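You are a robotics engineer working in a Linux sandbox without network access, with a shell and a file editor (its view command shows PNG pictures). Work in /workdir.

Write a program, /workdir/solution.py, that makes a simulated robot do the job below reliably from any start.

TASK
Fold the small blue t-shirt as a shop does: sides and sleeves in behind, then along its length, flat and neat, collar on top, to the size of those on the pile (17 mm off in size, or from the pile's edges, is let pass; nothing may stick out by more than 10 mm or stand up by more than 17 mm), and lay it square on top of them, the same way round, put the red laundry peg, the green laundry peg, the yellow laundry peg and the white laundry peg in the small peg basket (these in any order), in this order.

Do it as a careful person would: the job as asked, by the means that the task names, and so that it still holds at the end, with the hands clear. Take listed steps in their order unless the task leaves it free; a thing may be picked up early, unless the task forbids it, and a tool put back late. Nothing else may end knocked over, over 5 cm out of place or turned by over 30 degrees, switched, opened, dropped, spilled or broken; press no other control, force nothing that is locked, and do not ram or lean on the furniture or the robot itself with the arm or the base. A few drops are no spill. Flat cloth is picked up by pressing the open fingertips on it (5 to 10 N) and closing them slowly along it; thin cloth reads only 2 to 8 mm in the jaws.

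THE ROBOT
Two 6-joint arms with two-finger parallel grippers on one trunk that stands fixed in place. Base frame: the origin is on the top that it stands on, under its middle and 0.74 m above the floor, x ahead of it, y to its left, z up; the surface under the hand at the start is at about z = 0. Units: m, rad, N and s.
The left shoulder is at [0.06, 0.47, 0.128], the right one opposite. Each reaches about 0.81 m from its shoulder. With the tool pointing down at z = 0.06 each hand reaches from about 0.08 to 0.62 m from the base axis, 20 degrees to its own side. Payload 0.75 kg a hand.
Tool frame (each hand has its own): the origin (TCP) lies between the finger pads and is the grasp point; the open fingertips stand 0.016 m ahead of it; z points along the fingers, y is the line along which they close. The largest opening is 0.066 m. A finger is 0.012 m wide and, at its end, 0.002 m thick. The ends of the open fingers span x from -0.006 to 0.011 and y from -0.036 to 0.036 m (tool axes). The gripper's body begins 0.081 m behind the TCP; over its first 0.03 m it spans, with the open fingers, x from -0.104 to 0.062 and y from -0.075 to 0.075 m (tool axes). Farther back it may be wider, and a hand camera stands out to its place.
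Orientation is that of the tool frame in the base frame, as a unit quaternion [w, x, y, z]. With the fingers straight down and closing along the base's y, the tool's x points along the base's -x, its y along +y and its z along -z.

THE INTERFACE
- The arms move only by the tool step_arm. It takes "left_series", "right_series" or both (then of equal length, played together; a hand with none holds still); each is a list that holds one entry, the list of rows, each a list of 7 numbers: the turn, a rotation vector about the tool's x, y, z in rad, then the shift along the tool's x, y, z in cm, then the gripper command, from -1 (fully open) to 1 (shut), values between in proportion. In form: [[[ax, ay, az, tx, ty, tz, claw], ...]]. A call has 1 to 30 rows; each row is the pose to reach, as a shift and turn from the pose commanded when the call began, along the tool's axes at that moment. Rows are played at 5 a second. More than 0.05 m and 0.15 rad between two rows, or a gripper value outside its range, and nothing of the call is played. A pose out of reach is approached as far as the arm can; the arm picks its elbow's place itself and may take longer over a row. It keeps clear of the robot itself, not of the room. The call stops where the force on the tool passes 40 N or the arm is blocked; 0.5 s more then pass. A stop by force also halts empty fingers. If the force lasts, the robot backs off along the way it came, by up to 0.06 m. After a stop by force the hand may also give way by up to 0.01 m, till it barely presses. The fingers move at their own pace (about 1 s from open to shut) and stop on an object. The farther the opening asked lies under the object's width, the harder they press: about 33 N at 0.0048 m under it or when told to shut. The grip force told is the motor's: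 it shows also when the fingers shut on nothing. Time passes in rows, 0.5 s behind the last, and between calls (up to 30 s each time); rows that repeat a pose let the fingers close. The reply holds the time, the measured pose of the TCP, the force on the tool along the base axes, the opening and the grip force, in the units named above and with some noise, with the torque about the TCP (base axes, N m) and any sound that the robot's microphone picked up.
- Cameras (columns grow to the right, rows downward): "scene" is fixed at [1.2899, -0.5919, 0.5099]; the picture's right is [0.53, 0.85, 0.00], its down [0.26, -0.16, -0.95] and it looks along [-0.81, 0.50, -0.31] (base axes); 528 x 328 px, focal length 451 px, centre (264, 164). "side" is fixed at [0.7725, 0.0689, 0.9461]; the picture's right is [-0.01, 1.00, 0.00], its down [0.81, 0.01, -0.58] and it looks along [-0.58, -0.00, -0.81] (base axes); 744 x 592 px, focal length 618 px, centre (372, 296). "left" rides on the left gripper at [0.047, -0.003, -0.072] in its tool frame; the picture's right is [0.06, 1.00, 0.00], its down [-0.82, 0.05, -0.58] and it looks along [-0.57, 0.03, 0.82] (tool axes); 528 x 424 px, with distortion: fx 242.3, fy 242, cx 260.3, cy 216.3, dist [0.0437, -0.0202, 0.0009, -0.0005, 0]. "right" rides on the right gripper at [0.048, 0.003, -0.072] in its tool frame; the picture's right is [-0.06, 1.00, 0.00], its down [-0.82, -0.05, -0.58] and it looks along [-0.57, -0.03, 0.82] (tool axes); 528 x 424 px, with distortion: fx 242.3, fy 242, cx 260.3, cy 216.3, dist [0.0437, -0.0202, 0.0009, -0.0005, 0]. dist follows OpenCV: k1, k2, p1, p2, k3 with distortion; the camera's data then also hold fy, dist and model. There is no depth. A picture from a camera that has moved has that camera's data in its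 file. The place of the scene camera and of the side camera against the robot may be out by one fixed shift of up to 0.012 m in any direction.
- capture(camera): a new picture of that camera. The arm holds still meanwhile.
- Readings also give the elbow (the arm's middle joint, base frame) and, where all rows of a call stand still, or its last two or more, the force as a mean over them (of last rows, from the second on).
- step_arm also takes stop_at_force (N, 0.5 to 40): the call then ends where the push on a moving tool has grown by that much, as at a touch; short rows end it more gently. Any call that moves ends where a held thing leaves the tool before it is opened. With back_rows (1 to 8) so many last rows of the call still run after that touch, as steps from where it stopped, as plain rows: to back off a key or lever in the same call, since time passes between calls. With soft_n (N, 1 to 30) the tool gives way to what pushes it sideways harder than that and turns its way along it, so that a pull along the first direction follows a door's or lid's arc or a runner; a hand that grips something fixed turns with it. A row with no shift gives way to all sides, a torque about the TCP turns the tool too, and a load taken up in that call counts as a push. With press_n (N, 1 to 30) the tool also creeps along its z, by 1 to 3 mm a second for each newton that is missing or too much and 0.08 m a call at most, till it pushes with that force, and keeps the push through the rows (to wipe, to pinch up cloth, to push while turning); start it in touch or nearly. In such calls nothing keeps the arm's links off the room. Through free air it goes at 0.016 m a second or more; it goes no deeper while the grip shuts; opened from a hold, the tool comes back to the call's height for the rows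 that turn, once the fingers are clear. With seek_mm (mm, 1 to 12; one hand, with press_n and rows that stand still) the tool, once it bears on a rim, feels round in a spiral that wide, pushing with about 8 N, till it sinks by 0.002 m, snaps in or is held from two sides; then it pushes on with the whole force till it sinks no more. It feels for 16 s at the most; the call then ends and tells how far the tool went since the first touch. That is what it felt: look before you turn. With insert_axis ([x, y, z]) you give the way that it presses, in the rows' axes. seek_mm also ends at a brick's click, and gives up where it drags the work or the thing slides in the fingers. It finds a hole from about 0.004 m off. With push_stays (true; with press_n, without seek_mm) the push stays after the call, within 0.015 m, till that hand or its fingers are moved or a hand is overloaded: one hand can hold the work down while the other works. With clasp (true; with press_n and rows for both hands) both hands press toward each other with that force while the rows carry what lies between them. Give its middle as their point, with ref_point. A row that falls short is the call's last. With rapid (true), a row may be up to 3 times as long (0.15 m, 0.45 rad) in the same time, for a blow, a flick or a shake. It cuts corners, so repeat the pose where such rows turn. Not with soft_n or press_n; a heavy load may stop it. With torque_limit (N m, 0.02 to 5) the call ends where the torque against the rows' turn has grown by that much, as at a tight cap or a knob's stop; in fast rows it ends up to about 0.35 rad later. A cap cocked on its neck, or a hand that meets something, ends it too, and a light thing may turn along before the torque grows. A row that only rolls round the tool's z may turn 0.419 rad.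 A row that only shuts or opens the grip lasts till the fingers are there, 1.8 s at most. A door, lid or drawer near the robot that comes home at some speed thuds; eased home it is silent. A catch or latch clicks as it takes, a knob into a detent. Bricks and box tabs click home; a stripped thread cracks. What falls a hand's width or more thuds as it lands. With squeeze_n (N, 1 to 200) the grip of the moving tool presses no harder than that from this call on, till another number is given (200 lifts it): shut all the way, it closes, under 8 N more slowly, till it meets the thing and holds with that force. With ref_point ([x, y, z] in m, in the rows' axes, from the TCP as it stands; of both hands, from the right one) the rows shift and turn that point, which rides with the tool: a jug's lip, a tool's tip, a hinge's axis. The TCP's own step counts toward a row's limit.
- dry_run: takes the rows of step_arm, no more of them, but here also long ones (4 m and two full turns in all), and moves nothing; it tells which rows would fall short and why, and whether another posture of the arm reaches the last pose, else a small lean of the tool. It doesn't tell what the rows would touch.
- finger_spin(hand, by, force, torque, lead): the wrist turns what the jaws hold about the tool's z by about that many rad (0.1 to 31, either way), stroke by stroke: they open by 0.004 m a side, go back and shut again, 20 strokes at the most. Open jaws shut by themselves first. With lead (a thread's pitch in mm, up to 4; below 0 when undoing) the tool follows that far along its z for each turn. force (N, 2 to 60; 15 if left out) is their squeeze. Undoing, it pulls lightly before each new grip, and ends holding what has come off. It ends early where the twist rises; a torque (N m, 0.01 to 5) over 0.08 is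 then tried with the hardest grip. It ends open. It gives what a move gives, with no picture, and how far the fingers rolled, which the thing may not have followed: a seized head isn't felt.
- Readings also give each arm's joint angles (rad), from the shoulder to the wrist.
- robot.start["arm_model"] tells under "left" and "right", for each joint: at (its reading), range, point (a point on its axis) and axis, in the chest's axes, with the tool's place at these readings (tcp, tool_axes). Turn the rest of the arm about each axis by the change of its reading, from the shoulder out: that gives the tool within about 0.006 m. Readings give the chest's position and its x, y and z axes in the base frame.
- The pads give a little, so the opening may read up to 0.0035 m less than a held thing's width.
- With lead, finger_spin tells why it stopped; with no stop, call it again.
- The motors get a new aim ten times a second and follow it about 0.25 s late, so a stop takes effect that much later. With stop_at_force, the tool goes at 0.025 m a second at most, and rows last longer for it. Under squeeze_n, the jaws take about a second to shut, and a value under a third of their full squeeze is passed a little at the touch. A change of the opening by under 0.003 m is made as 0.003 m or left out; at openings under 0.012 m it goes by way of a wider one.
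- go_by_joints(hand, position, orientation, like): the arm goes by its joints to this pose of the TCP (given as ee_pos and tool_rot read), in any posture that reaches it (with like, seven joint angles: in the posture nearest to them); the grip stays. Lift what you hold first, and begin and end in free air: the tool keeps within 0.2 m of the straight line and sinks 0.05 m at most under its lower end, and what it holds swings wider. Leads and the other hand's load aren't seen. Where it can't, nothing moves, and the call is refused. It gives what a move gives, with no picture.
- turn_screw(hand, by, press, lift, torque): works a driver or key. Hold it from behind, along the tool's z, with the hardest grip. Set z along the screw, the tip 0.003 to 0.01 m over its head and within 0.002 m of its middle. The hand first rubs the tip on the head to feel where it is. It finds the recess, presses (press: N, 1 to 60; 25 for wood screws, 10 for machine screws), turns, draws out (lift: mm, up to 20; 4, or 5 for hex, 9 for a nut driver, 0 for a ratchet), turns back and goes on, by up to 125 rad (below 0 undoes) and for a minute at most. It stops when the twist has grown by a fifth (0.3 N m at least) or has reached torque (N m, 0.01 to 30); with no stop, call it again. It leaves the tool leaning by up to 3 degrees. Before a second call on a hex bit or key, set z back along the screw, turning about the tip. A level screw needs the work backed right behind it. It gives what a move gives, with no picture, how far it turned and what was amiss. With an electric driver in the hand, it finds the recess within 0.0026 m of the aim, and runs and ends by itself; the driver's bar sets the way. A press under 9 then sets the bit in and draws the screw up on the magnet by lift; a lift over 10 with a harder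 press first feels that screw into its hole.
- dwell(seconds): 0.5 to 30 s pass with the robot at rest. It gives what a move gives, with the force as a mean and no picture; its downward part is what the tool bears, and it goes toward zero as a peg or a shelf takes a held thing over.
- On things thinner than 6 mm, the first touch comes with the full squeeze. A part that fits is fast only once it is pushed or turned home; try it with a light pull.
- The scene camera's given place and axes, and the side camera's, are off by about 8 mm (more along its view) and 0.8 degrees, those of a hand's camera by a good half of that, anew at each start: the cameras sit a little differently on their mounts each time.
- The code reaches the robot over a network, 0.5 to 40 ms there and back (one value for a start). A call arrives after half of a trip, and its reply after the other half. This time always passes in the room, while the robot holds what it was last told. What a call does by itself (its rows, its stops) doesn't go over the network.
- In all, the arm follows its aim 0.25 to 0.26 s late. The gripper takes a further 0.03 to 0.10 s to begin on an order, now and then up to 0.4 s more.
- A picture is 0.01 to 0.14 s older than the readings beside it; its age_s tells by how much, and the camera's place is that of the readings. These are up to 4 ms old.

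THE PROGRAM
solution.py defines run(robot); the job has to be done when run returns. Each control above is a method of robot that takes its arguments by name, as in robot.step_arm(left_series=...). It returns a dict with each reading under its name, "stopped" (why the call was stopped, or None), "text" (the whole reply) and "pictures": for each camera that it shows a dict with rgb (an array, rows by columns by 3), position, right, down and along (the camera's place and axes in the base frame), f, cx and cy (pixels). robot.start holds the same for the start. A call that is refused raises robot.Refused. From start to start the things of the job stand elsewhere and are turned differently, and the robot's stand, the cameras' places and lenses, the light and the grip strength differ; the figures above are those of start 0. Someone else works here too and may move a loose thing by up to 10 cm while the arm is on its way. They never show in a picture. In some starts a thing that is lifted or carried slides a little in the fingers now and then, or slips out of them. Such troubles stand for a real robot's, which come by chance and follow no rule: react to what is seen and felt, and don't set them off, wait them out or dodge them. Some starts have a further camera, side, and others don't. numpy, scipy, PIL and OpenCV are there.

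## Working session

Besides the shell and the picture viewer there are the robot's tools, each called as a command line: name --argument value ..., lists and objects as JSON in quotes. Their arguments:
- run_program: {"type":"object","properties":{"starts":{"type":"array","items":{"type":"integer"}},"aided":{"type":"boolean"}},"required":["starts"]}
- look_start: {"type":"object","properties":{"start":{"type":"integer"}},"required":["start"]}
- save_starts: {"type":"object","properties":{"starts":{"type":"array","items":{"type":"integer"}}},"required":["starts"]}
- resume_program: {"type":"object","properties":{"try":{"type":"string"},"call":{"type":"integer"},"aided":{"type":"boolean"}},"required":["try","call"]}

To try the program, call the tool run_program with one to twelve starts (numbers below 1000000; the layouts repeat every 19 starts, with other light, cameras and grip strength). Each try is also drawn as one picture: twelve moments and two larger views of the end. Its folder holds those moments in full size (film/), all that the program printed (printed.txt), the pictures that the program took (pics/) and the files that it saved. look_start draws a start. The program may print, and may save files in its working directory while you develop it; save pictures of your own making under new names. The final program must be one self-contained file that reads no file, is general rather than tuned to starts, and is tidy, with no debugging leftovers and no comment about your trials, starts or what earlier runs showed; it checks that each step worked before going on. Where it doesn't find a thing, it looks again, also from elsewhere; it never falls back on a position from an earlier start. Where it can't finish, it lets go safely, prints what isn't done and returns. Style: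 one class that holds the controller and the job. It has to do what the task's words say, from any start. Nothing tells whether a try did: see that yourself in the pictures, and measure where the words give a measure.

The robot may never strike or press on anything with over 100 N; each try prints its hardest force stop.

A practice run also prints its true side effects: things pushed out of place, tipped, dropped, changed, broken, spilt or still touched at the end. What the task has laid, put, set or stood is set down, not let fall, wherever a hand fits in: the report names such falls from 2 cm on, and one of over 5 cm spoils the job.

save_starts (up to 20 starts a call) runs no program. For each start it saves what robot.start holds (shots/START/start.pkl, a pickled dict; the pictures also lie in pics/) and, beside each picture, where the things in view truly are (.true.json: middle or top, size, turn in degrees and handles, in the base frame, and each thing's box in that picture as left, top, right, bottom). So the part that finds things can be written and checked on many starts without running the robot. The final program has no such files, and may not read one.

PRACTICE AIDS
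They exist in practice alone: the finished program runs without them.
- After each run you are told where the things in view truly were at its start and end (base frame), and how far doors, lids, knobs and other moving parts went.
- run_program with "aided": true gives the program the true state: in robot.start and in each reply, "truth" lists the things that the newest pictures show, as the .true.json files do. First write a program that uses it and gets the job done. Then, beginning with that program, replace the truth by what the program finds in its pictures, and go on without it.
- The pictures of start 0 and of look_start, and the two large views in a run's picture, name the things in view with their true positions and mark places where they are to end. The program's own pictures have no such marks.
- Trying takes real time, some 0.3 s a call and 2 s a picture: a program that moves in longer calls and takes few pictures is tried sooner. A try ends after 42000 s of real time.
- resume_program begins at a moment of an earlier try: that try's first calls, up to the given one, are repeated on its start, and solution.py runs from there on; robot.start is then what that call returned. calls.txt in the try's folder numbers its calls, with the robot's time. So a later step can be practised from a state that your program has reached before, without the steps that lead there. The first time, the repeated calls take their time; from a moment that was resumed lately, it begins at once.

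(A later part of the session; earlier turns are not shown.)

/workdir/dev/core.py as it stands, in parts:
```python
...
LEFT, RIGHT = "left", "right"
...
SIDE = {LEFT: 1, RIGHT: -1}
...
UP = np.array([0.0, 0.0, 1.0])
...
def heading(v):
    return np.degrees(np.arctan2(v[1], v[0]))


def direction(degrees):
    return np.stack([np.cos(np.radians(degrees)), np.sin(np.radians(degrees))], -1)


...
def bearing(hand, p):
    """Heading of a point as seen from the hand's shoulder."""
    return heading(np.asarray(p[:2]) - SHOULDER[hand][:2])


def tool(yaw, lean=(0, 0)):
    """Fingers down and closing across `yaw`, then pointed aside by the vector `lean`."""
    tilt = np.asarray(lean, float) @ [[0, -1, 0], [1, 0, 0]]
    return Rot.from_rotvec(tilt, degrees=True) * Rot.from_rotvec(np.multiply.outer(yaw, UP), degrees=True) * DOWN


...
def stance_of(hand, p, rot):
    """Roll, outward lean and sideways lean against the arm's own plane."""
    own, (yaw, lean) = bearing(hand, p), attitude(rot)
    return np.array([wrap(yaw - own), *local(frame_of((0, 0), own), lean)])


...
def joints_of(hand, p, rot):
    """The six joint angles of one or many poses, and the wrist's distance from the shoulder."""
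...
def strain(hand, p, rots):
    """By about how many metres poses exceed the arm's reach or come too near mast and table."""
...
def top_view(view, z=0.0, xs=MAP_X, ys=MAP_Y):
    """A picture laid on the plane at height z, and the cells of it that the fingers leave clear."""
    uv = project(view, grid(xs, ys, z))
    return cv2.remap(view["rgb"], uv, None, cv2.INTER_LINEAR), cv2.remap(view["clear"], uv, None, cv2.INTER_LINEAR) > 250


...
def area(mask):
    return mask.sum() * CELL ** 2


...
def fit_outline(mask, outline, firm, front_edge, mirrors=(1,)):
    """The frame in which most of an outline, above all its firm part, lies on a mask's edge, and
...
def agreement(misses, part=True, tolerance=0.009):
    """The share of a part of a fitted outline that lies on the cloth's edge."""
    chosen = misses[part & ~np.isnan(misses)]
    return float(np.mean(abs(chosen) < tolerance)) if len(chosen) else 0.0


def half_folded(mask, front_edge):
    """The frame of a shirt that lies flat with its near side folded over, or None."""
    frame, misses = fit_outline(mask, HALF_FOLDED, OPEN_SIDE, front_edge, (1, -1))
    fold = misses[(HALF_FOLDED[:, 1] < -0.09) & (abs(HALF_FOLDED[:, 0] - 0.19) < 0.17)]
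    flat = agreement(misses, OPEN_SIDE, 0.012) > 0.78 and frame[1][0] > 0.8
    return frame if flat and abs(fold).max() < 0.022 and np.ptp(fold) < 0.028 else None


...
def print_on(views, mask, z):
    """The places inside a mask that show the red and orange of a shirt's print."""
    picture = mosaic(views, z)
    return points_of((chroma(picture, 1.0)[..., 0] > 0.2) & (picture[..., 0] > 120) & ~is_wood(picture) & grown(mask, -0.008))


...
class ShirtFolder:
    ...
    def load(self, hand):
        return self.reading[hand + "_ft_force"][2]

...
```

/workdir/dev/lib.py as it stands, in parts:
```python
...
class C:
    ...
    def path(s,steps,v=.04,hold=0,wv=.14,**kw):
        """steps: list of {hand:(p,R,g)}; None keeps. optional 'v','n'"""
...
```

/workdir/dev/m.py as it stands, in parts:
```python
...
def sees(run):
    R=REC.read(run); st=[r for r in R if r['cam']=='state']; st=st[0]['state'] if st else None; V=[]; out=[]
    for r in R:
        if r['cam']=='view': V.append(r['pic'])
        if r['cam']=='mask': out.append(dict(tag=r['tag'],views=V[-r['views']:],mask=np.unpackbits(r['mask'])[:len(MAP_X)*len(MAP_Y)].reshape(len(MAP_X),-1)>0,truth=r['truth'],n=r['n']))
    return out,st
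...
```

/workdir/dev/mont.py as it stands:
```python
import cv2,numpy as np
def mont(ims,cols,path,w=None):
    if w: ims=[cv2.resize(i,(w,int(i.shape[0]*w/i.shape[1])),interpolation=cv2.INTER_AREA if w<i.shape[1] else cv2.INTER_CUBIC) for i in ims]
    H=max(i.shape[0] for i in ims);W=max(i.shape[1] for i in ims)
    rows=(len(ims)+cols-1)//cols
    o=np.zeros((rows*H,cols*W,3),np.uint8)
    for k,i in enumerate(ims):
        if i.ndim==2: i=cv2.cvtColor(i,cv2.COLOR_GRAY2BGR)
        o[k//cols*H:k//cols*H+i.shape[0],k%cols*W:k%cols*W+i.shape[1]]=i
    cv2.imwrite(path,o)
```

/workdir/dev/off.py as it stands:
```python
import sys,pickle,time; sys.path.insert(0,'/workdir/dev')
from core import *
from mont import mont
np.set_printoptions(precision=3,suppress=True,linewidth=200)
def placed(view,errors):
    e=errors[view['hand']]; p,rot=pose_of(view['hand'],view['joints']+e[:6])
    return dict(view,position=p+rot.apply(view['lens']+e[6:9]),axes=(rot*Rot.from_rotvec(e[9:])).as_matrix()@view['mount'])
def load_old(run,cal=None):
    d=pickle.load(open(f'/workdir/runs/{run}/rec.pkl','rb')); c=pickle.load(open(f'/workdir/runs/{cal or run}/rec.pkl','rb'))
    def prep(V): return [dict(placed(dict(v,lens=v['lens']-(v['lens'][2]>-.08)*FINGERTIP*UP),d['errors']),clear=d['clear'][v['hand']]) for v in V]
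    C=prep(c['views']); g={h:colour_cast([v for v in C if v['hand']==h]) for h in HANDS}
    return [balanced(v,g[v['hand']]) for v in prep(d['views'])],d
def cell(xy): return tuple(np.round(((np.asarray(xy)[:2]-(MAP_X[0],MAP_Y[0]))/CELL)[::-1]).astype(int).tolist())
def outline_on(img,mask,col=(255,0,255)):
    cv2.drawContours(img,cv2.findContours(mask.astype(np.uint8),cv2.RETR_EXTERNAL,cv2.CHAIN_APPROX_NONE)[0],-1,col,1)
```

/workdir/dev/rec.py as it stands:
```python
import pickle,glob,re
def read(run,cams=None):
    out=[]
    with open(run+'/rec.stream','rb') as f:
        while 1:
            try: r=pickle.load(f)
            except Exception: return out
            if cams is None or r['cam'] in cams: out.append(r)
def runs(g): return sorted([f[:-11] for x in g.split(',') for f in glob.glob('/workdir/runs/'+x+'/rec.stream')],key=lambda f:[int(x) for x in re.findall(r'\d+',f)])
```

View /workdir/dev/a.png

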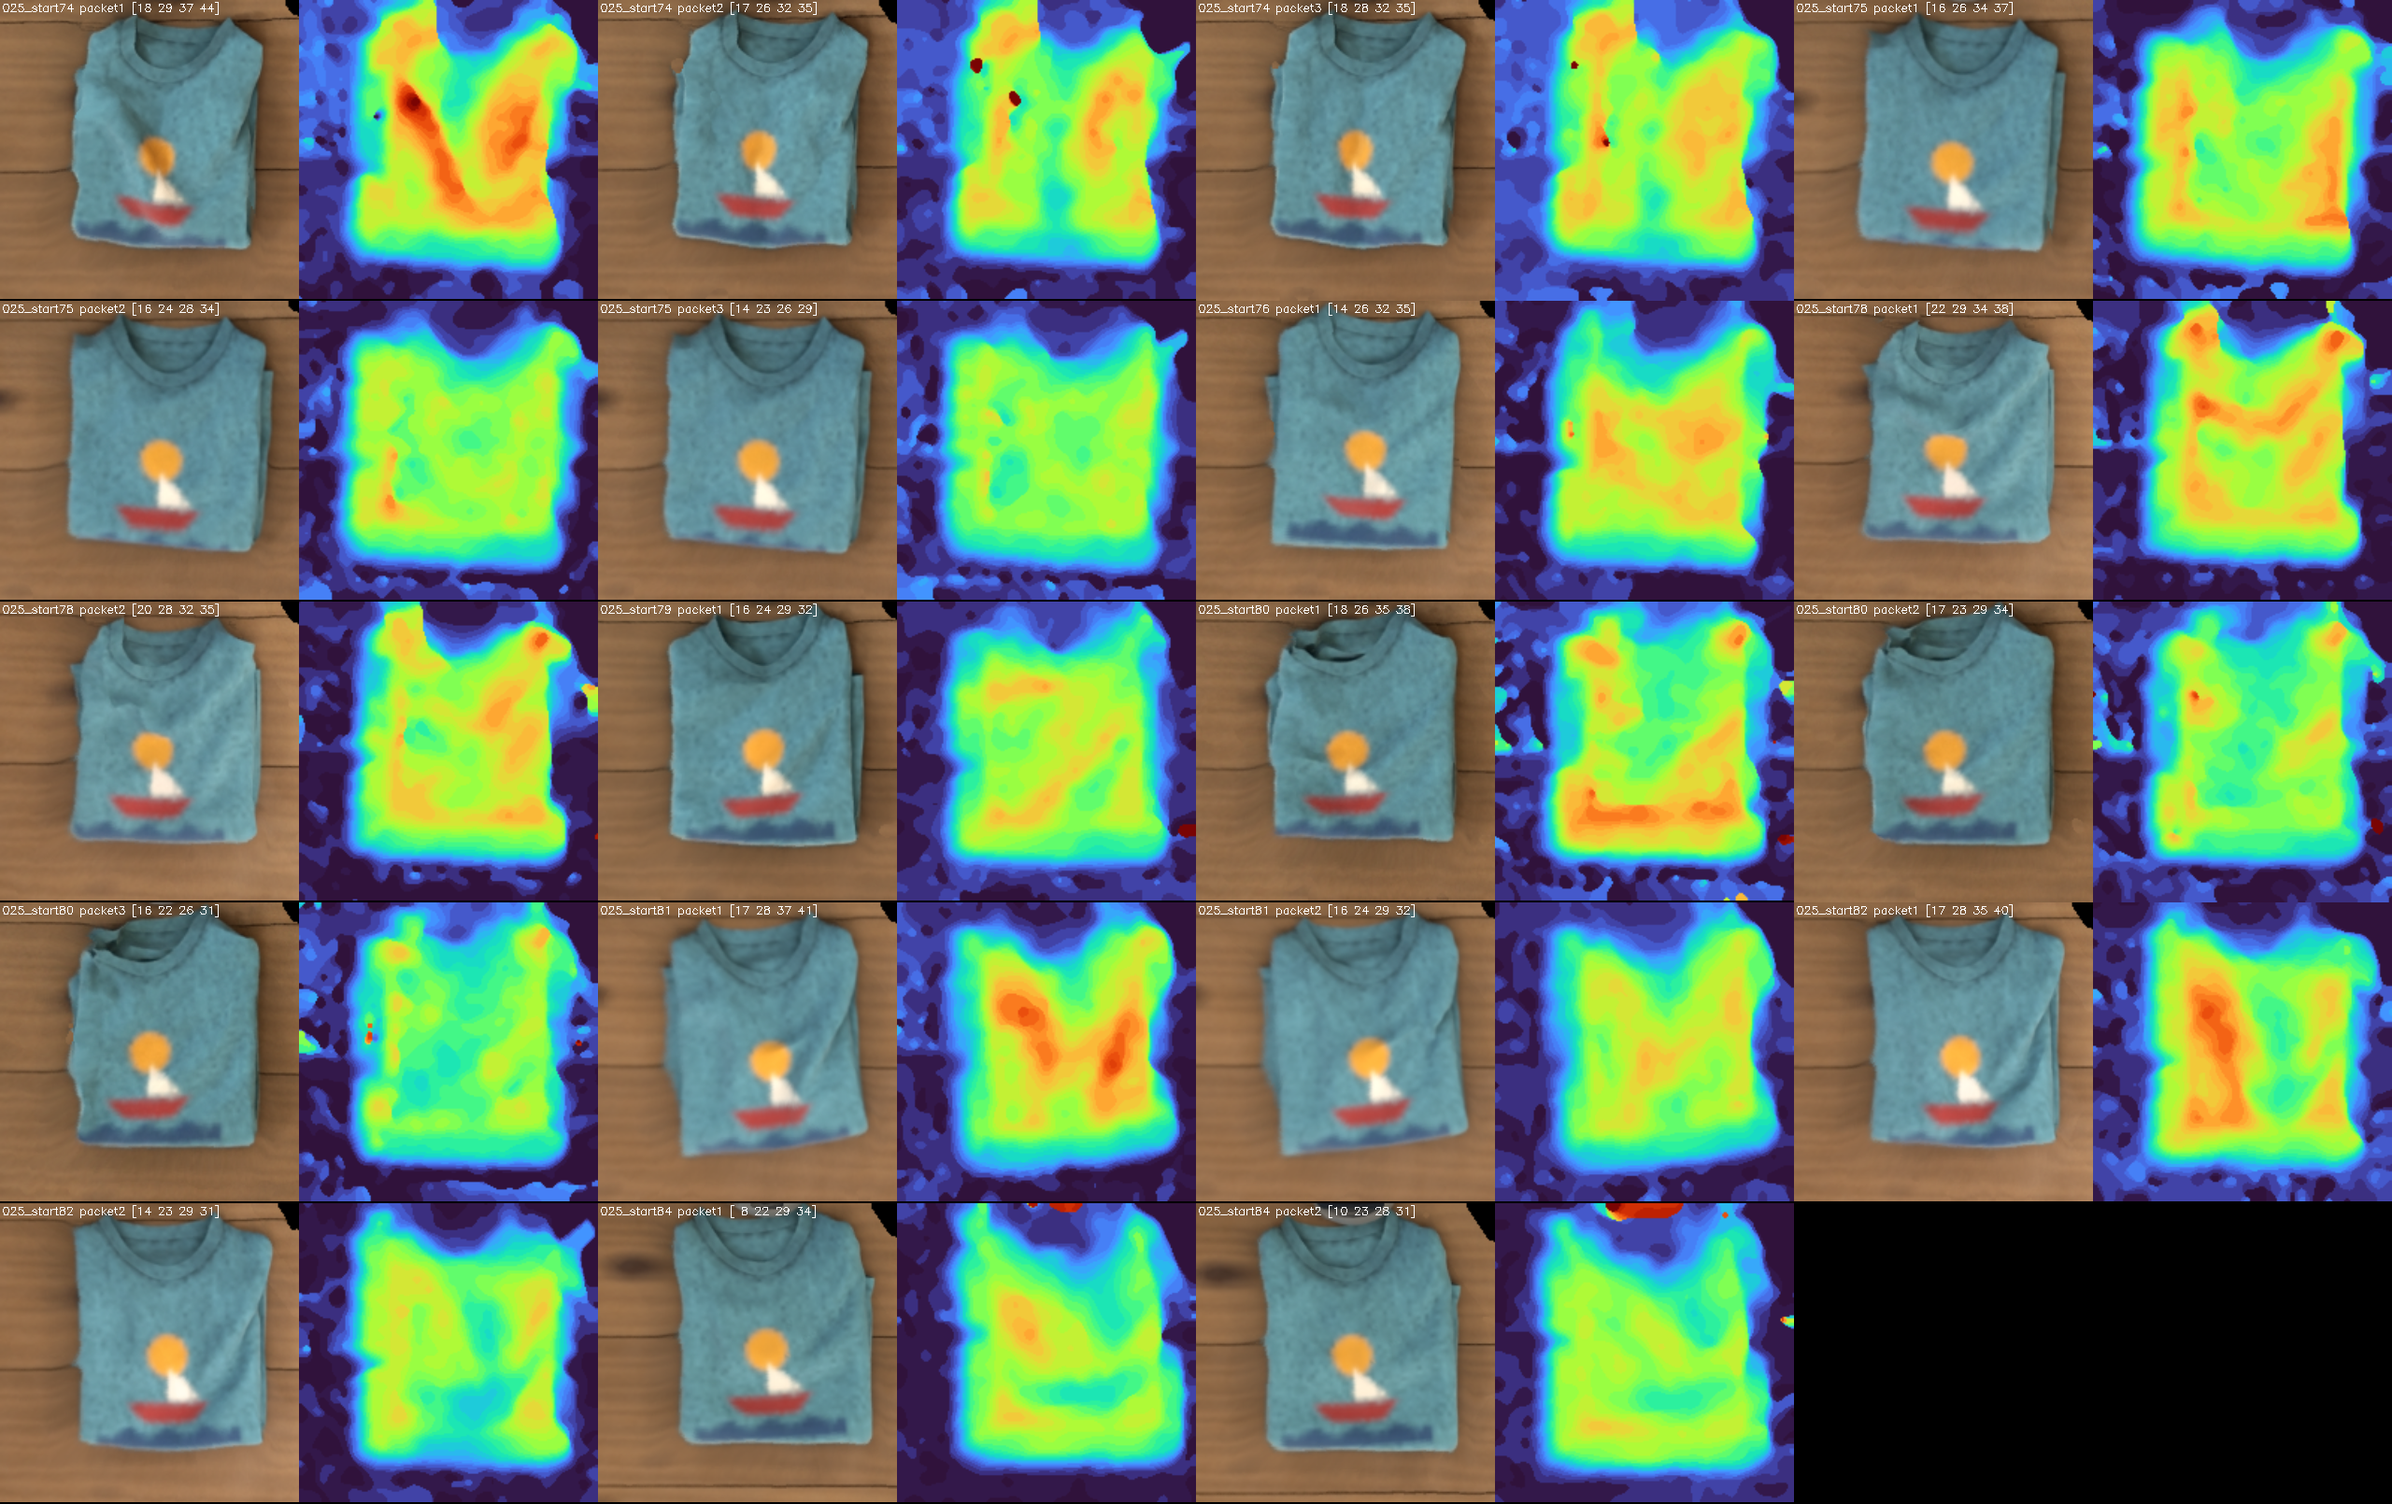

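```bash
cd /workdir/dev; cat ed.py fake2.py mk.sh; cat > t31.py <<'E'
from off import *
LENS=np.array([0.047,0,-0.088])
def viewing_pose(hand,point,distance,v=0):
    own=bearing(hand,point)
    stances=np.array([(r*SIDE[hand],s) for r,s in ((0,17),(110,46),(125,46),(140,46),(155,46))])
    best=None
    for roll,sight in stances:
        for tilt in range(0,41,4):
            rot=tool(own+roll,tilt*direction(own))*Rot.from_euler('y',sight,degrees=True)
            p=point-distance*tool(0,tilt*direction(own)).apply(UP)-rot.apply(LENS)
            e=strain(hand,p,rot)
            if e==0:
                if v: print(roll,tilt,p,np.degrees(joints_of(hand,p,rot)[0]).round(),stance_of(hand,p,rot).round()); 
                break
for pt in ((.44,0,.04),(.5,-.05,.04),(.44,.235,.04),(.18,0,0),(.3,.45,.04),(.26,.32,.04)):
    print(pt); viewing_pose(LEFT,np.array(pt),.36,1)
import pickle; s=pickle.load(open('/workdir/shots/0/start.pkl','rb')) if __import__('os').path.exists('/workdir/shots/0/start.pkl') else None
print([j['range'] for j in s['arm_model']['left']['joints']] if s and 'joints' in s['arm_model']['left'] else s and s['arm_model']['left'])
E
python t31.py 2>&1 | cut -c1-400
```

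```text
def sub(f,*pairs):
    f='/workdir/dev/'+f; s=open(f).read()
    for a,b in pairs:
        assert s.count(a)>=1,(f,a); s=s.replace(a,b)
    open(f,'w').write(s)
def between(f,a,b,new):
    f='/workdir/dev/'+f; s=open(f).read(); i=s.index(a); j=s.index(b,i) if b else len(s); open(f,'w').write(s[:i]+new+s[j:])
A,B,C,D='parts/a_geo.py','parts/b_vis.py','parts/c_ctl.py','parts/d_job.py'
import sys,pickle; sys.path.insert(0,'/workdir/dev')
from fake import *
class F(ShirtFolder):
    def __init__(s,front,pile):
        super().__init__(Robot()); s.friction={h:np.zeros(6)+1e-9 for h in HANDS}; s.sag={h:np.zeros(6) for h in HANDS}; s.log=[]; s.front=front; s.pile=pile; s.middle_y=0
        s.travel({h:viewpoint(h,*STAND_BY) for h in HANDS})
    def look(s,h): return None
    def locate_pile(s,*a): s.stand_by(RIGHT); s.peek(LEFT,s.pile[2],.3)
    def push_pile(s,g,w):
        s.robot.tag='push'; super().push_pile(g,w); s.log.append(f"{'L' if s.aim[LEFT][0][2]<.2 else 'R'}{np.round(s.pile[2]*100).astype(int).tolist()}@{heading(s.pile[0]):.0f}".replace(' ',''))
    def turn_strip(s): return frame_of((np.clip(s.front-.455,.054,.075),0),0)
    def check_grip(s,*h): s.ends=s.aim[LEFT][0][0]
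    def see_packet(s,spot,floor=0):
        s.robot.tag='insp'; s.inspect(spot,floor); s.robot.tag='lay'; return frame_of(spot if floor else (s.ends0+.062,0),0),np.array([.229,.19]),np.zeros(3)
for n,front,pile in pickle.load(open('piles.pkl','rb'))[:19]:
    c=F(front,pile)
    try:
        c.robot.tag='len'; c.fold_length(); c.log.append('end%.3f'%c.ends); c.ends0=c.ends+.008*(front>.48); c.stack_shirt()
    except Exception as e: print(n,'FAIL',repr(e),traceback.extract_tb(e.__traceback__)[-1].lineno)
    print(n,'%.3f'%front,pile[2],*c.log,'|',*[f'{k[0][:6]}.{k[1]}.{k[2]} {v} {c.robot.where.get(k)}'.replace(', ',',').replace('.0,',',') for k,v in c.robot.worst.items() if v>.005])
for front in ():
  for span,top,tw in ((.29,.46,45),(.29,.46,-45),(.31,.46,0),(.465,.39,90),(.37,.38,90),(.37,.38,180)):
   for shift in (-.06,.04):
    c=F(front,pile); c.robot.tag='x'; c.travel({h:easy_pose(h,at((.3,SIDE[h]*span/2),.012),-SIDE[h]*tw) for h in HANDS}); c.robot.worst={}; t=c.robot.clock
    c.lay_out(span,shift,.082,top); print(front,span,tw,shift,'%.0fs'%(c.robot.clock-t),*[f'{k[1]}.{k[2]} {v} {c.robot.where.get(k)}'.replace(', ',',').replace('.0,',',') for k,v in c.robot.worst.items() if v>.005],end=' ; ')
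#!/bin/bash
cd /workdir/dev; cat parts/a_geo.py parts/b_vis.py parts/c_ctl.py parts/d_job.py > core.py; python -m pyflakes core.py 2>/dev/null; python -c "import core"; wc -l core.py
(0.44, 0, 0.04)
0 32 [0.363 0.095 0.272] [-51.  63. -48.  -0.  90.   0.] [ 0. 15.  0.]
110 16 [0.378 0.031 0.298] [-36.  57. -49. -50.  81. -88.] [106.  31. -43.]
125 12 [0.397 0.014 0.303] [ -38.   58.  -49.  -47.   72. -104.] [123.  38. -38.]
140 8 [ 0.416 -0.002  0.306] [ -41.   58.  -48.  -39.   64. -122.] [140.  43. -29.]
155 8 [ 0.424 -0.001  0.306] [ -44.   63.  -56.  -30.   51. -137.] [155.  50. -19.]
(0.5, -0.05, 0.04)
0 40 [0.401 0.067 0.253] [-50.  61. -50.   0.  78.   0.] [ 0. 23.  0.]
110 24 [0.415 0.006 0.286] [-36.  52. -45. -54.  74. -81.] [103.  37. -44.]
125 20 [ 0.433 -0.01   0.295] [-38.  53. -46. -52.  65. -96.] [120.  45. -39.]
140 16 [ 0.452 -0.024  0.301] [ -40.   53.  -45.  -44.   56. -115.] [137.  51. -30.]
155 12 [ 0.472 -0.037  0.305] [ -44.   51.  -40.  -30.   51. -138.] [154.  54. -20.]
(0.44, 0.235, 0.04)
0 16 [0.394 0.263 0.297] [-32.  68. -48.   0. 111.   0.] [ 0. -1.  0.]
110 0 [0.434 0.205 0.305] [-16.  66. -57. -46.  94. -99.] [114.  18. -42.]
125 0 [0.442 0.204 0.305] [ -17.   73.  -66.  -43.   81. -109.] [128.  28. -36.]
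140 0 [0.45  0.206 0.305] [ -19.   78.  -73.  -38.   68. -121.] [142.  36. -28.]
155 0 [0.457 0.209 0.305] [ -23.   83.  -78.  -29.   57. -139.] [157.  42. -18.]
(0.18, 0, 0)
0 16 [0.167 0.052 0.257] [-76.  62. -47.  -0. 106.  -0.] [ 0. -1. -0.]
110 0 [ 0.155 -0.017  0.265] [-61.  59. -54. -46.  90. -97.] [113.  18. -42.]
125 0 [ 0.16  -0.023  0.265] [ -62.   66.  -64.  -44.   76. -106.] [128.  28. -36.]
140 0 [ 0.167 -0.028  0.265] [ -64.   71.  -72.  -39.   63. -118.] [142.  36. -28.]
155 0 [ 0.174 -0.03   0.265] [ -68.   76.  -77.  -30.   51. -136.] [156.  42. -18.]
(0.3, 0.45, 0.04)
0 8 [0.283 0.451 0.302] [ -5.  96. -80.  -0. 115.  -0.] [ 0. -9. -0.]
110 0 [0.308 0.42  0.305] [ 26. 103. -97. -46. 101. -87.] [117.  21. -41.]
125 0 [0.315 0.424 0.305] [  26.  109. -102.  -46.   92.  -98.] [131.  30. -35.]
140 0 [0.322 0.428 0.305] [  24.  115. -106.  -43.   82. -112.] [144.  37. -27.]
155 0 [0.327 0.435 0.305] [  18.  120. -108.  -34.   71. -130.] [158.  43. -17.]
(0.26, 0.32, 0.04)
0 8 [0.246 0.33  0.302] [-37.  94. -78.  -0. 115.  -0.] [ 0. -9. -0.]
110 0 [0.251 0.291 0.305] [ -7. 101. -96. -46. 100. -87.] [116.  20. -41.]
125 0 [0.259 0.289 0.305] [  -7.  108. -101.  -46.   91.  -98.] [130.  30. -35.]
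140 0 [0.267 0.29  0.305] [ -10.  114. -105.  -42.   80. -112.] [144.  37. -27.]
155 0 [0.274 0.293 0.305] [ -16.  119. -107.  -34.   69. -131.] [158.  43. -17.]
{'at': [0.00297, -0.0672, 0.0, 1.72875, -0.00087, 1.49086, 0.00175], 'range': [[-3.05433, 3.05433], [-1.81514, 1.22173], [0.0, 0.0], [0.03491, 3.10669], [-3.05433, 3.05433], [-1.8326, 2.19911], [-3.05433, 3.05433]], 'point': [[0.06, 0.47, -0.048], [0.06, 0.47, 0.0], [0.06, 0.47, 0.0], [0.0993, 0.4699, 0.3034], [0.2985, 0.4693, 0.2852], [0.3981, 0.469, 0.2761], [0.3969, 0.4691, 0.1714]], 'axis': [[
```

```bash
cd /workdir/dev; cat > t32.py <<'E'
from off import *
import rec as REC
LENS=np.array([0.047,0,-0.088])
for run in ('74','75','76'):
  v=[r['pic'] for r in REC.read('/workdir/runs/025_start'+run,('view',)) if r['pic']['hand']==LEFT][0]
  for dist in (.33,.36,.40):
    out=[]
    for sight in (17,40,44,48,52,56):
        rot=tool(0)*Rot.from_euler('y',sight,degrees=True); p=dist*UP-rot.apply(LENS)
        w=dict(v,position=p+rot.apply(v['lens']),axes=rot.as_matrix()@v['mount'])
        seen=top_view(w,0,np.arange(-.3,.3,.002),np.arange(-.3,.3,.002))[1]
        out.append((sight,int(ndimage.distance_transform_edt(seen)[150,150]*2)))
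    print(run,dist,out,v['lens'])
E
python t32.py
```

```text
74 0.33 [(17, 117), (40, 113), (44, 120), (48, 127), (52, 134), (56, 114)] [ 0.047 -0.003 -0.087]
74 0.36 [(17, 128), (40, 122), (44, 131), (48, 139), (52, 146), (56, 124)] [ 0.047 -0.003 -0.087]
74 0.4 [(17, 141), (40, 136), (44, 146), (48, 154), (52, 162), (56, 138)] [ 0.047 -0.003 -0.087]
75 0.33 [(17, 91), (40, 88), (44, 95), (48, 101), (52, 107), (56, 112)] [ 0.047 -0.003 -0.087]
75 0.36 [(17, 100), (40, 96), (44, 103), (48, 110), (52, 116), (56, 122)] [ 0.047 -0.003 -0.087]
75 0.4 [(17, 110), (40, 106), (44, 114), (48, 122), (52, 129), (56, 135)] [ 0.047 -0.003 -0.087]
76 0.33 [(17, 106), (40, 111), (44, 119), (48, 126), (52, 133), (56, 114)] [ 0.047 -0.003 -0.087]
76 0.36 [(17, 117), (40, 121), (44, 130), (48, 138), (52, 145), (56, 124)] [ 0.047 -0.003 -0.087]
76 0.4 [(17, 129), (40, 135), (44, 144), (48, 153), (52, 162), (56, 138)] [ 0.047 -0.003 -0.087]
```

```bash
cd /workdir/dev; cat > t33.py <<'E'
from m import *
for run in REC.runs('025_start*'):
    S,st=sees(run); log=open(run+'/log.txt').read()
    for s in S:
        a=area(s['mask'])
        if not .09<a<.125: continue
        frame,misses=fit_outline(s['mask'],HALF_FOLDED,OPEN_SIDE,st['front'],(1,-1))
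        fold=misses[(HALF_FOLDED[:,1]<-0.09)&(abs(HALF_FOLDED[:,0]-0.19)<0.17)]
        ag=agreement(misses,OPEN_SIDE,.012)
        if ag>.65: print(run[-2:],s['tag'],'a%.3f ag%.2f f%.2f max%.3f ptp%.3f med%.3f'%(a,ag,frame[1][0],abs(fold).max(),np.ptp(fold),np.median(fold)),'h%.0f'%heading(frame[0]),len(print_on(s['views'],s['mask'],.004)), half_folded(s['mask'],st['front']) is not None)
E
python t33.py; grep -A12 'see9 ' ../runs/025_start76/log.txt | cut -c1-200 | head; grep -B8 -A3 'out of reach' ../runs/025_start75/log.txt | cut -c1-330 | head -30;  grep -B8 -A3 '!! lay_out' ../runs/025_start80/log.txt | cut -c1-200 | head -30; grep -B5 -A3 'TEXT' ../runs/025_start76/log.txt | cut -c1-200 | head -30
```

```text
74 see3 a0.097 ag0.66 f0.57 max0.157 ptp0.227 med0.026 h-35 0 False
74 see5 a0.114 ag0.91 f1.00 max0.007 ptp0.007 med0.005 h-89 0 True
74 see6 a0.114 ag0.91 f1.00 max0.007 ptp0.007 med0.005 h-89 0 True
75 see3 a0.104 ag0.70 f0.56 max0.141 ptp0.221 med0.009 h-34 0 False
75 see4 a0.104 ag0.71 f0.57 max0.140 ptp0.220 med0.010 h-35 0 False
75 see9 a0.114 ag0.78 f1.00 max0.013 ptp0.018 med0.000 h-92 0 True
75 see10 a0.114 ag0.78 f1.00 max0.013 ptp0.018 med0.000 h-92 0 True
76 see9 a0.112 ag0.86 f1.00 max0.019 ptp0.028 med0.005 h88 412 False
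76 see16 a0.118 ag0.91 f1.00 max0.011 ptp0.007 med-0.006 h-90 0 True
76 see17 a0.118 ag0.91 f1.00 max0.011 ptp0.007 med-0.006 h-90 0 True
77 see9 a0.120 ag0.78 f0.10 max0.052 ptp0.058 med-0.037 h6 0 False
77 see19 a0.109 ag0.81 f1.00 max0.015 ptp0.026 med0.004 h-89 475 True
78 see5 a0.110 ag0.97 f1.00 max0.007 ptp0.006 med0.005 h-92 0 True
78 see6 a0.110 ag0.97 f1.00 max0.007 ptp0.008 med0.004 h-92 0 True
79 see6 a0.114 ag0.92 f1.00 max0.014 ptp0.017 med-0.002 h-88 541 True
79 see7 a0.116 ag0.88 f1.00 max0.020 ptp0.030 med-0.003 h-87 0 False
79 see8 a0.116 ag0.88 f1.00 max0.020 ptp0.023 med-0.004 h-87 0 True
79 see9 a0.116 ag0.88 f1.00 max0.020 ptp0.023 med-0.004 h-87 0 True
80 see11 a0.109 ag0.93 f1.00 max0.007 ptp0.003 med0.005 h-93 0 True
80 see12 a0.109 ag0.92 f1.00 max0.006 ptp0.003 med0.005 h-93 0 True
81 see6 a0.091 ag0.73 f0.63 max0.175 ptp0.242 med0.045 h39 0 False
81 see7 a0.091 ag0.69 f0.61 max0.175 ptp0.245 med0.042 h38 0 False
81 see14 a0.108 ag0.89 f1.00 max0.017 ptp0.032 med0.014 h88 0 False
81 see16 a0.114 ag0.91 f1.00 max0.010 ptp0.015 med0.004 h87 0 True
81 see17 a0.114 ag0.91 f1.00 max0.009 ptp0.014 med0.003 h87 0 True
82 see5 a0.112 ag0.91 f1.00 max0.007 ptp0.008 med0.005 h91 389 True
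82 see6 a0.119 ag0.91 f1.00 max0.018 ptp0.020 med-0.008 h88 0 True
82 see7 a0.119 ag0.91 f1.00 max0.017 ptp0.019 med-0.008 h88 0 True
84 see5 a0.113 ag0.95 f1.00 max0.007 ptp0.011 med0.005 h91 401 True
84 see6 a0.119 ag0.91 f1.00 max0.015 ptp0.014 med-0.008 h88 0 True
84 see7 a0.119 ag0.91 f1.00 max0.016 ptp0.014 med-0.008 h88 0 True
see9 #218 area 0.1123
>> next_hold9 t=375.6 real=1769 #219 
<< next_hold9 (tip None)
>> hang_out4 t=375.6 real=1769 #219 
#220 step t 379.0 r2   rapid | l [300,360,265] e[0,0,0] F[0.3,-0.1,3.8] w65.9 
>> pinch9 t=379.0 real=1771 #220 ({right:([143,186,5] yaw58lean[14, 22] [-138,990])})
#221 step t 381.6 r2   rapid | r [128,134,124] e[14,-37,30] F[-0.8,-21.8,-4.0] w33.9 
#222 step t 382.4 r1   rapid | r [113,170,88] e[-1,0,-5] F[0.1,-25.9,-4.0] w33.9 
#223 step t 383.8 r1    | r [128,194,29] e[-1,-1,-6] F[-1.4,-28.4,-1.0] w33.9 
#224 step t 384.8 r5    | r [129,196,8] e[1,2,3] F[-1.1,21.9,12.3] w33.8 
>> next_hold7 t=294.4 real=1119 #183 
>> fold_line_hold1 t=294.4 real=1119 #183 (frame[73,-53]@-0.2 ([4,1000] [-4,-1000]))
<< fold_line_hold1 ({left:([95,28,3] yaw-90lean[0, -14] [-1000,4]) right:([472,37,7] yaw-0lean[42, 0] [0,0])} 0.372 0.015)
<< next_hold7 (fold ({left:([95,28,3] yaw-90lean[0, -14] [-1000,4]) right:([472,37,7] yaw-0lean[42, 0] [0,0])} 0.372 0.015))
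>> pinch7 t=294.4 real=1119 #183 ({left:([95,28,3] yaw-90lean[0, -14] [-1000,4]) right:([472,37,7] yaw-0lean[42, 0] [0,0])} 0.038)
#184 step t 297.1 r2   rapid | l [129,88,189] e[52,45,93] F[2.5,-1.7,6.3] w38.1 | r [385,-28,178] e[-43,-65,92] F[-6.4,-13.5,-4.5] w37.5 
#185 step t 298.3 r1   rapid | l [76,44,95] e[-1,1,-1] F[-0.5,12.1,-2.0] w38.1 | r [428,36,79] e[0,-1,-6] F[-7.4,-19.9,-1.0] w37.5 
#186 step t 299.4 r1  OOR  | l [76,31,38] e[0,3,5] F[1.2,-3.5,5.4] w38.1 | r [470,36,31] e[-2,-1,-6] F[-10.5,-18.4,1.4] w37.5 
TEXT clock: 299.4 left_ee_pos: [0.0733, 0.0306, 0.0551] left_tool_rot: [0.084, 0.703, 0.699, -0.1] left_ft_force: [1.2, -3.5, 5.4] left_wrist_torque: [0.25, 0.0, -0.02] left_gripper_width: 0.0381 left_gripper_force: 0.1 left_joint angles: [1.524, 0.251, 0.0, 1.866, 0.052, 0.768, -0.086] left_elbow: [0.0659, 0.338, 0.404] left ha
#187 go_b t 300.1 r1    
#188 go_b t 300.8 r3    
#189 step t 301.8 r7  OOR  | l [76,31,32] e[0,3,29] F[-1.0,1.2,4.0] w38.1 | r [471,35,17] e[-1,-2,10] F[10.1,20.8,-3.3] w37.5 
TEXT clock: 301.8 left_ee_pos: [0.0735, 0.0309, 0.0493] left_tool_rot: [0.081, 0.703, 0.7, -0.098] left_ft_force: [-1.0, 1.2, 4.0] left_wrist_torque: [0.23, 0.0, -0.03] left_gripper_width: 0.0381 left_gripper_force: 0.1 left_joint angles: [1.524, 0.264, 0.0, 1.868, 0.052, 0.759, -0.086] left_elbow: [0.0661, 0.3351, 0.4019] left 
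#190 go_b t 302.6 r4    
!! pinch7: Hitch the move ended early (out of reach)
#191 SNAP x10 c[303,-58,4] top0.023 open0.91 oc[[76,86,2],[75,-200,9],[417,-282,7],[444,106,10]] n[0.505,-0.062,0.002]
spread_shirt: the move ended early (out of reach)
>> let_go2 t=302.6 real=1138 #191 ()
#192 step t 304.1 r9    | l [77,31,98] e[1,0,-2] F[-0.4,1.8,-8.1] w53.9 | r [470,34,84] e[-1,0,-16] F[-0.8,-0.8,-6.3] w53.6 
#193 SNAP let_go2 c[303,-58,4] top0.023 open0.91 oc[[76,86,2],[75,-200,9],[417,-282,7],[443,106,10]] n[0.505,-0.063,0.002]
>> pinch3 t=211.7 real=579 #128 ({left:([90,219,0] yaw23lean[-2, -1] [-394,919]) right:([389,118,7] yaw102lean[-9, 41] [860,511])})
#129 step t 214.5 r1   rapid | l [138,225,190] e[52,-11,95] F[1.7,1.0,5.3] w34.1 | r [374,0,178] e[-41,-78,93] F[-10.8,-10.4,-3.8] w34.1 
#130 step t 215.8 r1   rapid | l [86,235,95] e[1,-1,0] F[1.4,-0.6,6.2] w34.1 | r [414,79,78] e[-1,0,-8] F[-17.1,-16.8,-1.5] w34.1 
#131 step t 217.2 r1    | l [84,235,31] e[0,0,1] F[-0.3,-0.3,6.2] w34.1 | r [405,122,30] e[-1,1,-7] F[-18.4,-21.9,-0.2] w34.1 
#132 step t 218.1 r4    | l [82,233,1] e[-1,-2,1] F[-1.0,0.4,18.7] w33.5 | r [406,120,9] e[1,-1,2] F[5.2,5.3,5.8] w34.1 
#133 step t 220.5 r25    | l [91,219,11] e[1,-1,-1] F[-0.5,0.0,-9.7] w1.6 | r [390,116,9] e[1,-2,-3] F[15.3,16.5,-1.1] w2.1 
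>> lay_out2 t=220.5 real=612 #133 (0.315 -0.019 0.082 0.460)
#134 step t 225.7 r43    | l [420,139,460] e[0,0,0] F[-4.7,3.5,-4.2] w0.5 | r [422,-175,456] e[2,1,-4] F[-0.8,-1.0,-10.3] w2.0 
!! lay_out2: Hitch the fingers are empty
#135 SNAP x5 c[416,-27,244] top0.46 open0.18 oc[[436,212,153],[423,148,447],[415,-175,456],[353,-61,10]] n[0.381,-0.203,0.203]
spread_shirt: the fingers are empty
>> let_go1 t=225.7 real=656 #135 ()
#278 step t 473.1 r1   rapid | l [326,182,94] e[1,0,-1] F[-7.6,8.3,-0.3] w52.0 | r [423,-162,93] e[0,-1,-2] F[-13.2,-10.3,-3.9] w52.0 
#279 step t 474.4 r1    | l [326,185,29] e[1,1,-1] F[1.7,-2.4,5.4] w52.0 | r [424,-164,27] e[0,-1,-3] F[1.8,2.4,4.6] w52.0 
#280 step t 475.4 r3    | l [325,183,2] e[0,-1,2] F[1.3,-1.2,8.1] w52.0 | r [424,-163,2] e[0,0,2] F[2.8,1.7,6.2] w52.0 
#281 step t 476.1 r7    | l [325,183,1] e[0,-1,3] F[1.8,-1.9,14.6] w52.0 | r [424,-163,1] e[1,0,3] F[4.7,2.6,12.2] w52.2 
#282 step t 478.3 r21 stopped in row 1 (left hand): the held thing left the tool; the commanded pose is now the measured one   | l [326,182,1] e[1,-2,-11] F[-0.1,0.3,4.7] w12.6 | r [425,-161,1] e[2,2,
TEXT clock: 478.3 left_ee_pos: [0.3272, 0.1762, 0.0199] left_tool_rot: [0.004, 0.587, 0.809, -0.02] left_ft_force: [-0.1, 0.3, 4.7] left_wrist_torque: [-0.07, -0.02, 0.0] left_gripper_width: 0.0126 le
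#283 go_b t 479.0 r6    
#284 go_b t 479.8 r7    
!! pinch13: Hitch the move ended early (stopped in row 1 (left hand): the held thing left the tool; the commanded pose is now the measured one)
```

```bash
cd /workdir/dev; cat ../runs/02[35]_start*/log.txt | grep -o ' w-\?[01]\.[0-9]' | sort | uniq -c | tr '\n' ' '; echo; grep -h -B1 '!! pinch.*empty' ../runs/025_start*/log.txt | cut -c1-190 | grep -v '^--'; cat fake.py | head -50
```

```text
     27  w0.0       2  w0.4       1  w0.5       7  w0.6       3  w0.8       2  w1.0       1  w1.1       8  w1.2       9  w1.3      15  w1.4      27  w1.5       9  w1.6      14  w1.7      63  w1.8      65  w1.9 
#128 step t 204.5 r23    | l [90,163,12] e[2,-2,0] F[-1.0,1.1,-9.5] w0.0 | r [392,62,8] e[-1,0,-4] F[0.7,0.3,-3.5] w2.5 
!! pinch3: Hitch the fingers are empty
#238 step t 409.6 r27    | l [134,35,11] e[0,-1,-1] F[-1.3,5.0,-6.1] w1.9 | r [368,-301,9] e[0,1,-3] F[-1.1,-1.1,-7.6] w0.0 
!! pinch10: Hitch the fingers are empty
#193 step t 314.5 r21    | r [145,213,7] e[0,-3,-5] F[-1.0,11.5,-2.5] w0.0 
!! pinch7: Hitch the fingers are empty
#208 step t 350.3 r25    | l [93,-142,15] e[-1,0,3] F[-0.6,13.0,-5.0] w0.0 | r [361,-205,9] e[1,-1,-3] F[-2.1,-2.8,-7.2] w2.2 
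!! pinch8: Hitch the fingers are empty
#167 step t 269.0 r20    | l [359,-109,9] e[1,0,-3] F[16.4,-18.6,-2.7] w2.7 | r [81,-239,11] e[0,2,-1] F[1.0,0.5,-9.6] w0.0 
!! pinch6: Hitch the fingers are empty
#210 step t 338.5 r21    | r [198,189,9] e[0,2,-3] F[1.5,26.0,-0.8] w0.0 
!! pinch9: Hitch the fingers are empty
#209 step t 365.6 r30    | l [173,49,10] e[0,3,-2] F[0.4,-0.9,-6.3] w1.7 | r [367,-295,9] e[2,2,-3] F[-1.1,-1.2,-8.3] w0.0 
!! pinch8: Hitch the fingers are empty
#274 step t 456.1 r22    | l [238,46,8] e[0,1,-4] F[-1.9,3.7,-5.1] w0.0 | r [366,-312,9] e[-1,-2,-3] F[1.3,0.7,-7.8] w2.8 
!! pinch12: Hitch the fingers are empty
#343 step t 564.3 r18    | l [230,74,6] e[0,0,-6] F[-0.4,0.7,-6.0] w0.0 | r [362,-311,9] e[-1,-2,-3] F[-1.7,-0.1,-8.6] w2.9 
!! pinch17: Hitch the fingers are empty
"""kinematic dry run of the job over the 19 layouts with scripted cloth"""
import sys,json,glob,traceback; sys.path.insert(0,'/workdir/dev')
import core; from core import *
np.set_printoptions(precision=3,suppress=True,linewidth=200)
from off import cell,mont
ims=[]
def truth(n):
    T={}
    for f in glob.glob(f'/workdir/shots/{n}/pics/*.true.json'):
        d=json.load(open(f)); d=d if isinstance(d,list) else next(v for v in d.values() if isinstance(v,list))
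        for t in d:
            if 'centre' in t: T[t['name']]=t
    T.setdefault('folded yellow t-shirt',dict(centre=[.27+.005*n,.56-.012*n,0],yaw=90+[-30,18,0][n%3]))
    return T
class Robot:
    class Refused(Exception): pass
    def __init__(s):
        s.P={LEFT:(np.array([.396,.469,.19]),tool(0)),RIGHT:(np.array([.28,-.31,.34]),tool(0))}; s.w={h:.066 for h in HANDS}; s.held=.003; s.clock=0; s.worst={}; s.where={}; s.tag=''; s.start=s.reply()
    def reply(s):
        r=dict(stopped=None,text='',clock=s.clock)
        for h in HANDS:
            p,rot=s.P[h]; x,y,z,w=rot.as_quat(); low=p[2]-abs(rot.apply([0,1,0])[2])*s.w[h]/2
            r.update({h+'_ee_pos':p-FINGERTIP*rot.apply(UP),h+'_tool_rot':np.array([w,x,y,z]),h+'_gripper_width':s.w[h],h+'_gripper_force':0,h+'_ft_force':np.array([0,0,max(0,2500*(.003-low))]),h+'_joint angles':np.zeros(7)})
        return r
    def go_by_joints(s,**k): return s.reply()
    def step_arm(s,rapid=False,stop_at_force=None,press_n=None,**k):
        for key,(rows,) in k.items():
            h=key[:-7]; p0,r0=s.P[h]; t0=p0-FINGERTIP*r0.apply(UP); last=np.zeros(6); assert len(rows)<=30
            for row in rows:
                row=np.array(row); sc=3 if rapid else 1
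                assert np.linalg.norm(row[3:6]-last[3:])<=5*sc,('shift',s.tag); assert (Rot.from_rotvec(last[:3]).inv()*Rot.from_rotvec(row[:3])).magnitude()<=.15*sc,('turn',s.tag); last=row[:6]
                rot=r0*Rot.from_rotvec(row[:3]); p=t0+r0.apply(row[3:6]/100)+FINGERTIP*rot.apply(UP); s.check(h,p,rot)
            s.P[h]=p,rot; s.w[h]=max(s.held,(1-row[6])*.033)
        s.clock+=len(rows)*.2+.5
        if min(np.linalg.norm(a-b)-ra-rb for a,ra in zip(balls_of(*s.P[LEFT]),HAND_BALLS[:,3]) for b,rb in zip(balls_of(*s.P[RIGHT]),HAND_BALLS[:,3]))<.01: s.worst[s.tag,'both','hands']=1
        return s.reply()
    def check(s,h,p,rot):
        for k,v in limits(h,p,rot).items():
            if v>s.worst.get((s.tag,h[0],k),0): s.worst[s.tag,h[0],k]=round(float(v),3); s.where[s.tag,h[0],k]=np.round(p,2).tolist(),np.round(stance_of(h,p,rot)).tolist()
def limits(h,p,rot):
    q,span=joints_of(h,p,rot); B=balls_of(p,rot); R=HAND_BALLS[:,3]; w,sh=B[-1,:2],SHOULDER[h][:2]; f=np.clip(-(w-sh)@sh/((w-sh)@(w-sh)),0,1)
    return dict(span=span-.59,near=.18-span,pitchlo=.15-q[4],pitchhi=q[4]-2.17,twist=abs(q[3])-2.2,roll=abs(q[5])-2.98,mast=(R+.028-np.hypot(B[:,0],B[:,1])).max(),arm=.06-np.linalg.norm(sh+f*(w-sh)),table=(R-B[:,2]).max(),
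                basket=((R+.053-B[:,2])*(np.linalg.norm(B[:,:2]-BASKET_PARK,axis=1)<.095+R*.7)).max())
def poly(P):
    m=np.zeros((len(MAP_X),len(MAP_Y)),np.uint8); cv2.fillPoly(m,[np.round((P-(MAP_X[0],MAP_Y[0]))/CELL)[:,::-1].astype(np.int32)],1); return m>0
class Fake(ShirtFolder):
    def __init__(s,n):
        s.n=n; s.T=truth(n); super().__init__(Robot()); s.friction={h:np.zeros(6)+1e-9 for h in HANDS}; s.sag={h:np.zeros(6) for h in HANDS}; s.log=[]
        s.pegs={c:(np.array(s.T[c+' laundry peg']['centre'][:2]),s.T[c+' laundry peg']['yaw']) for c in PEG_COLOURS}; s.bk=np.array(s.T['small peg basket']['centre'][:2])
        s.F=frame_of(s.T['small blue t-shirt']['centre'][:2],0); s.shape=np.array([(0,-.11),(.04,-.1),(.12,0),(.05,.1),(-.08,.03)]); s.up=n%2==0; s.k=0
```

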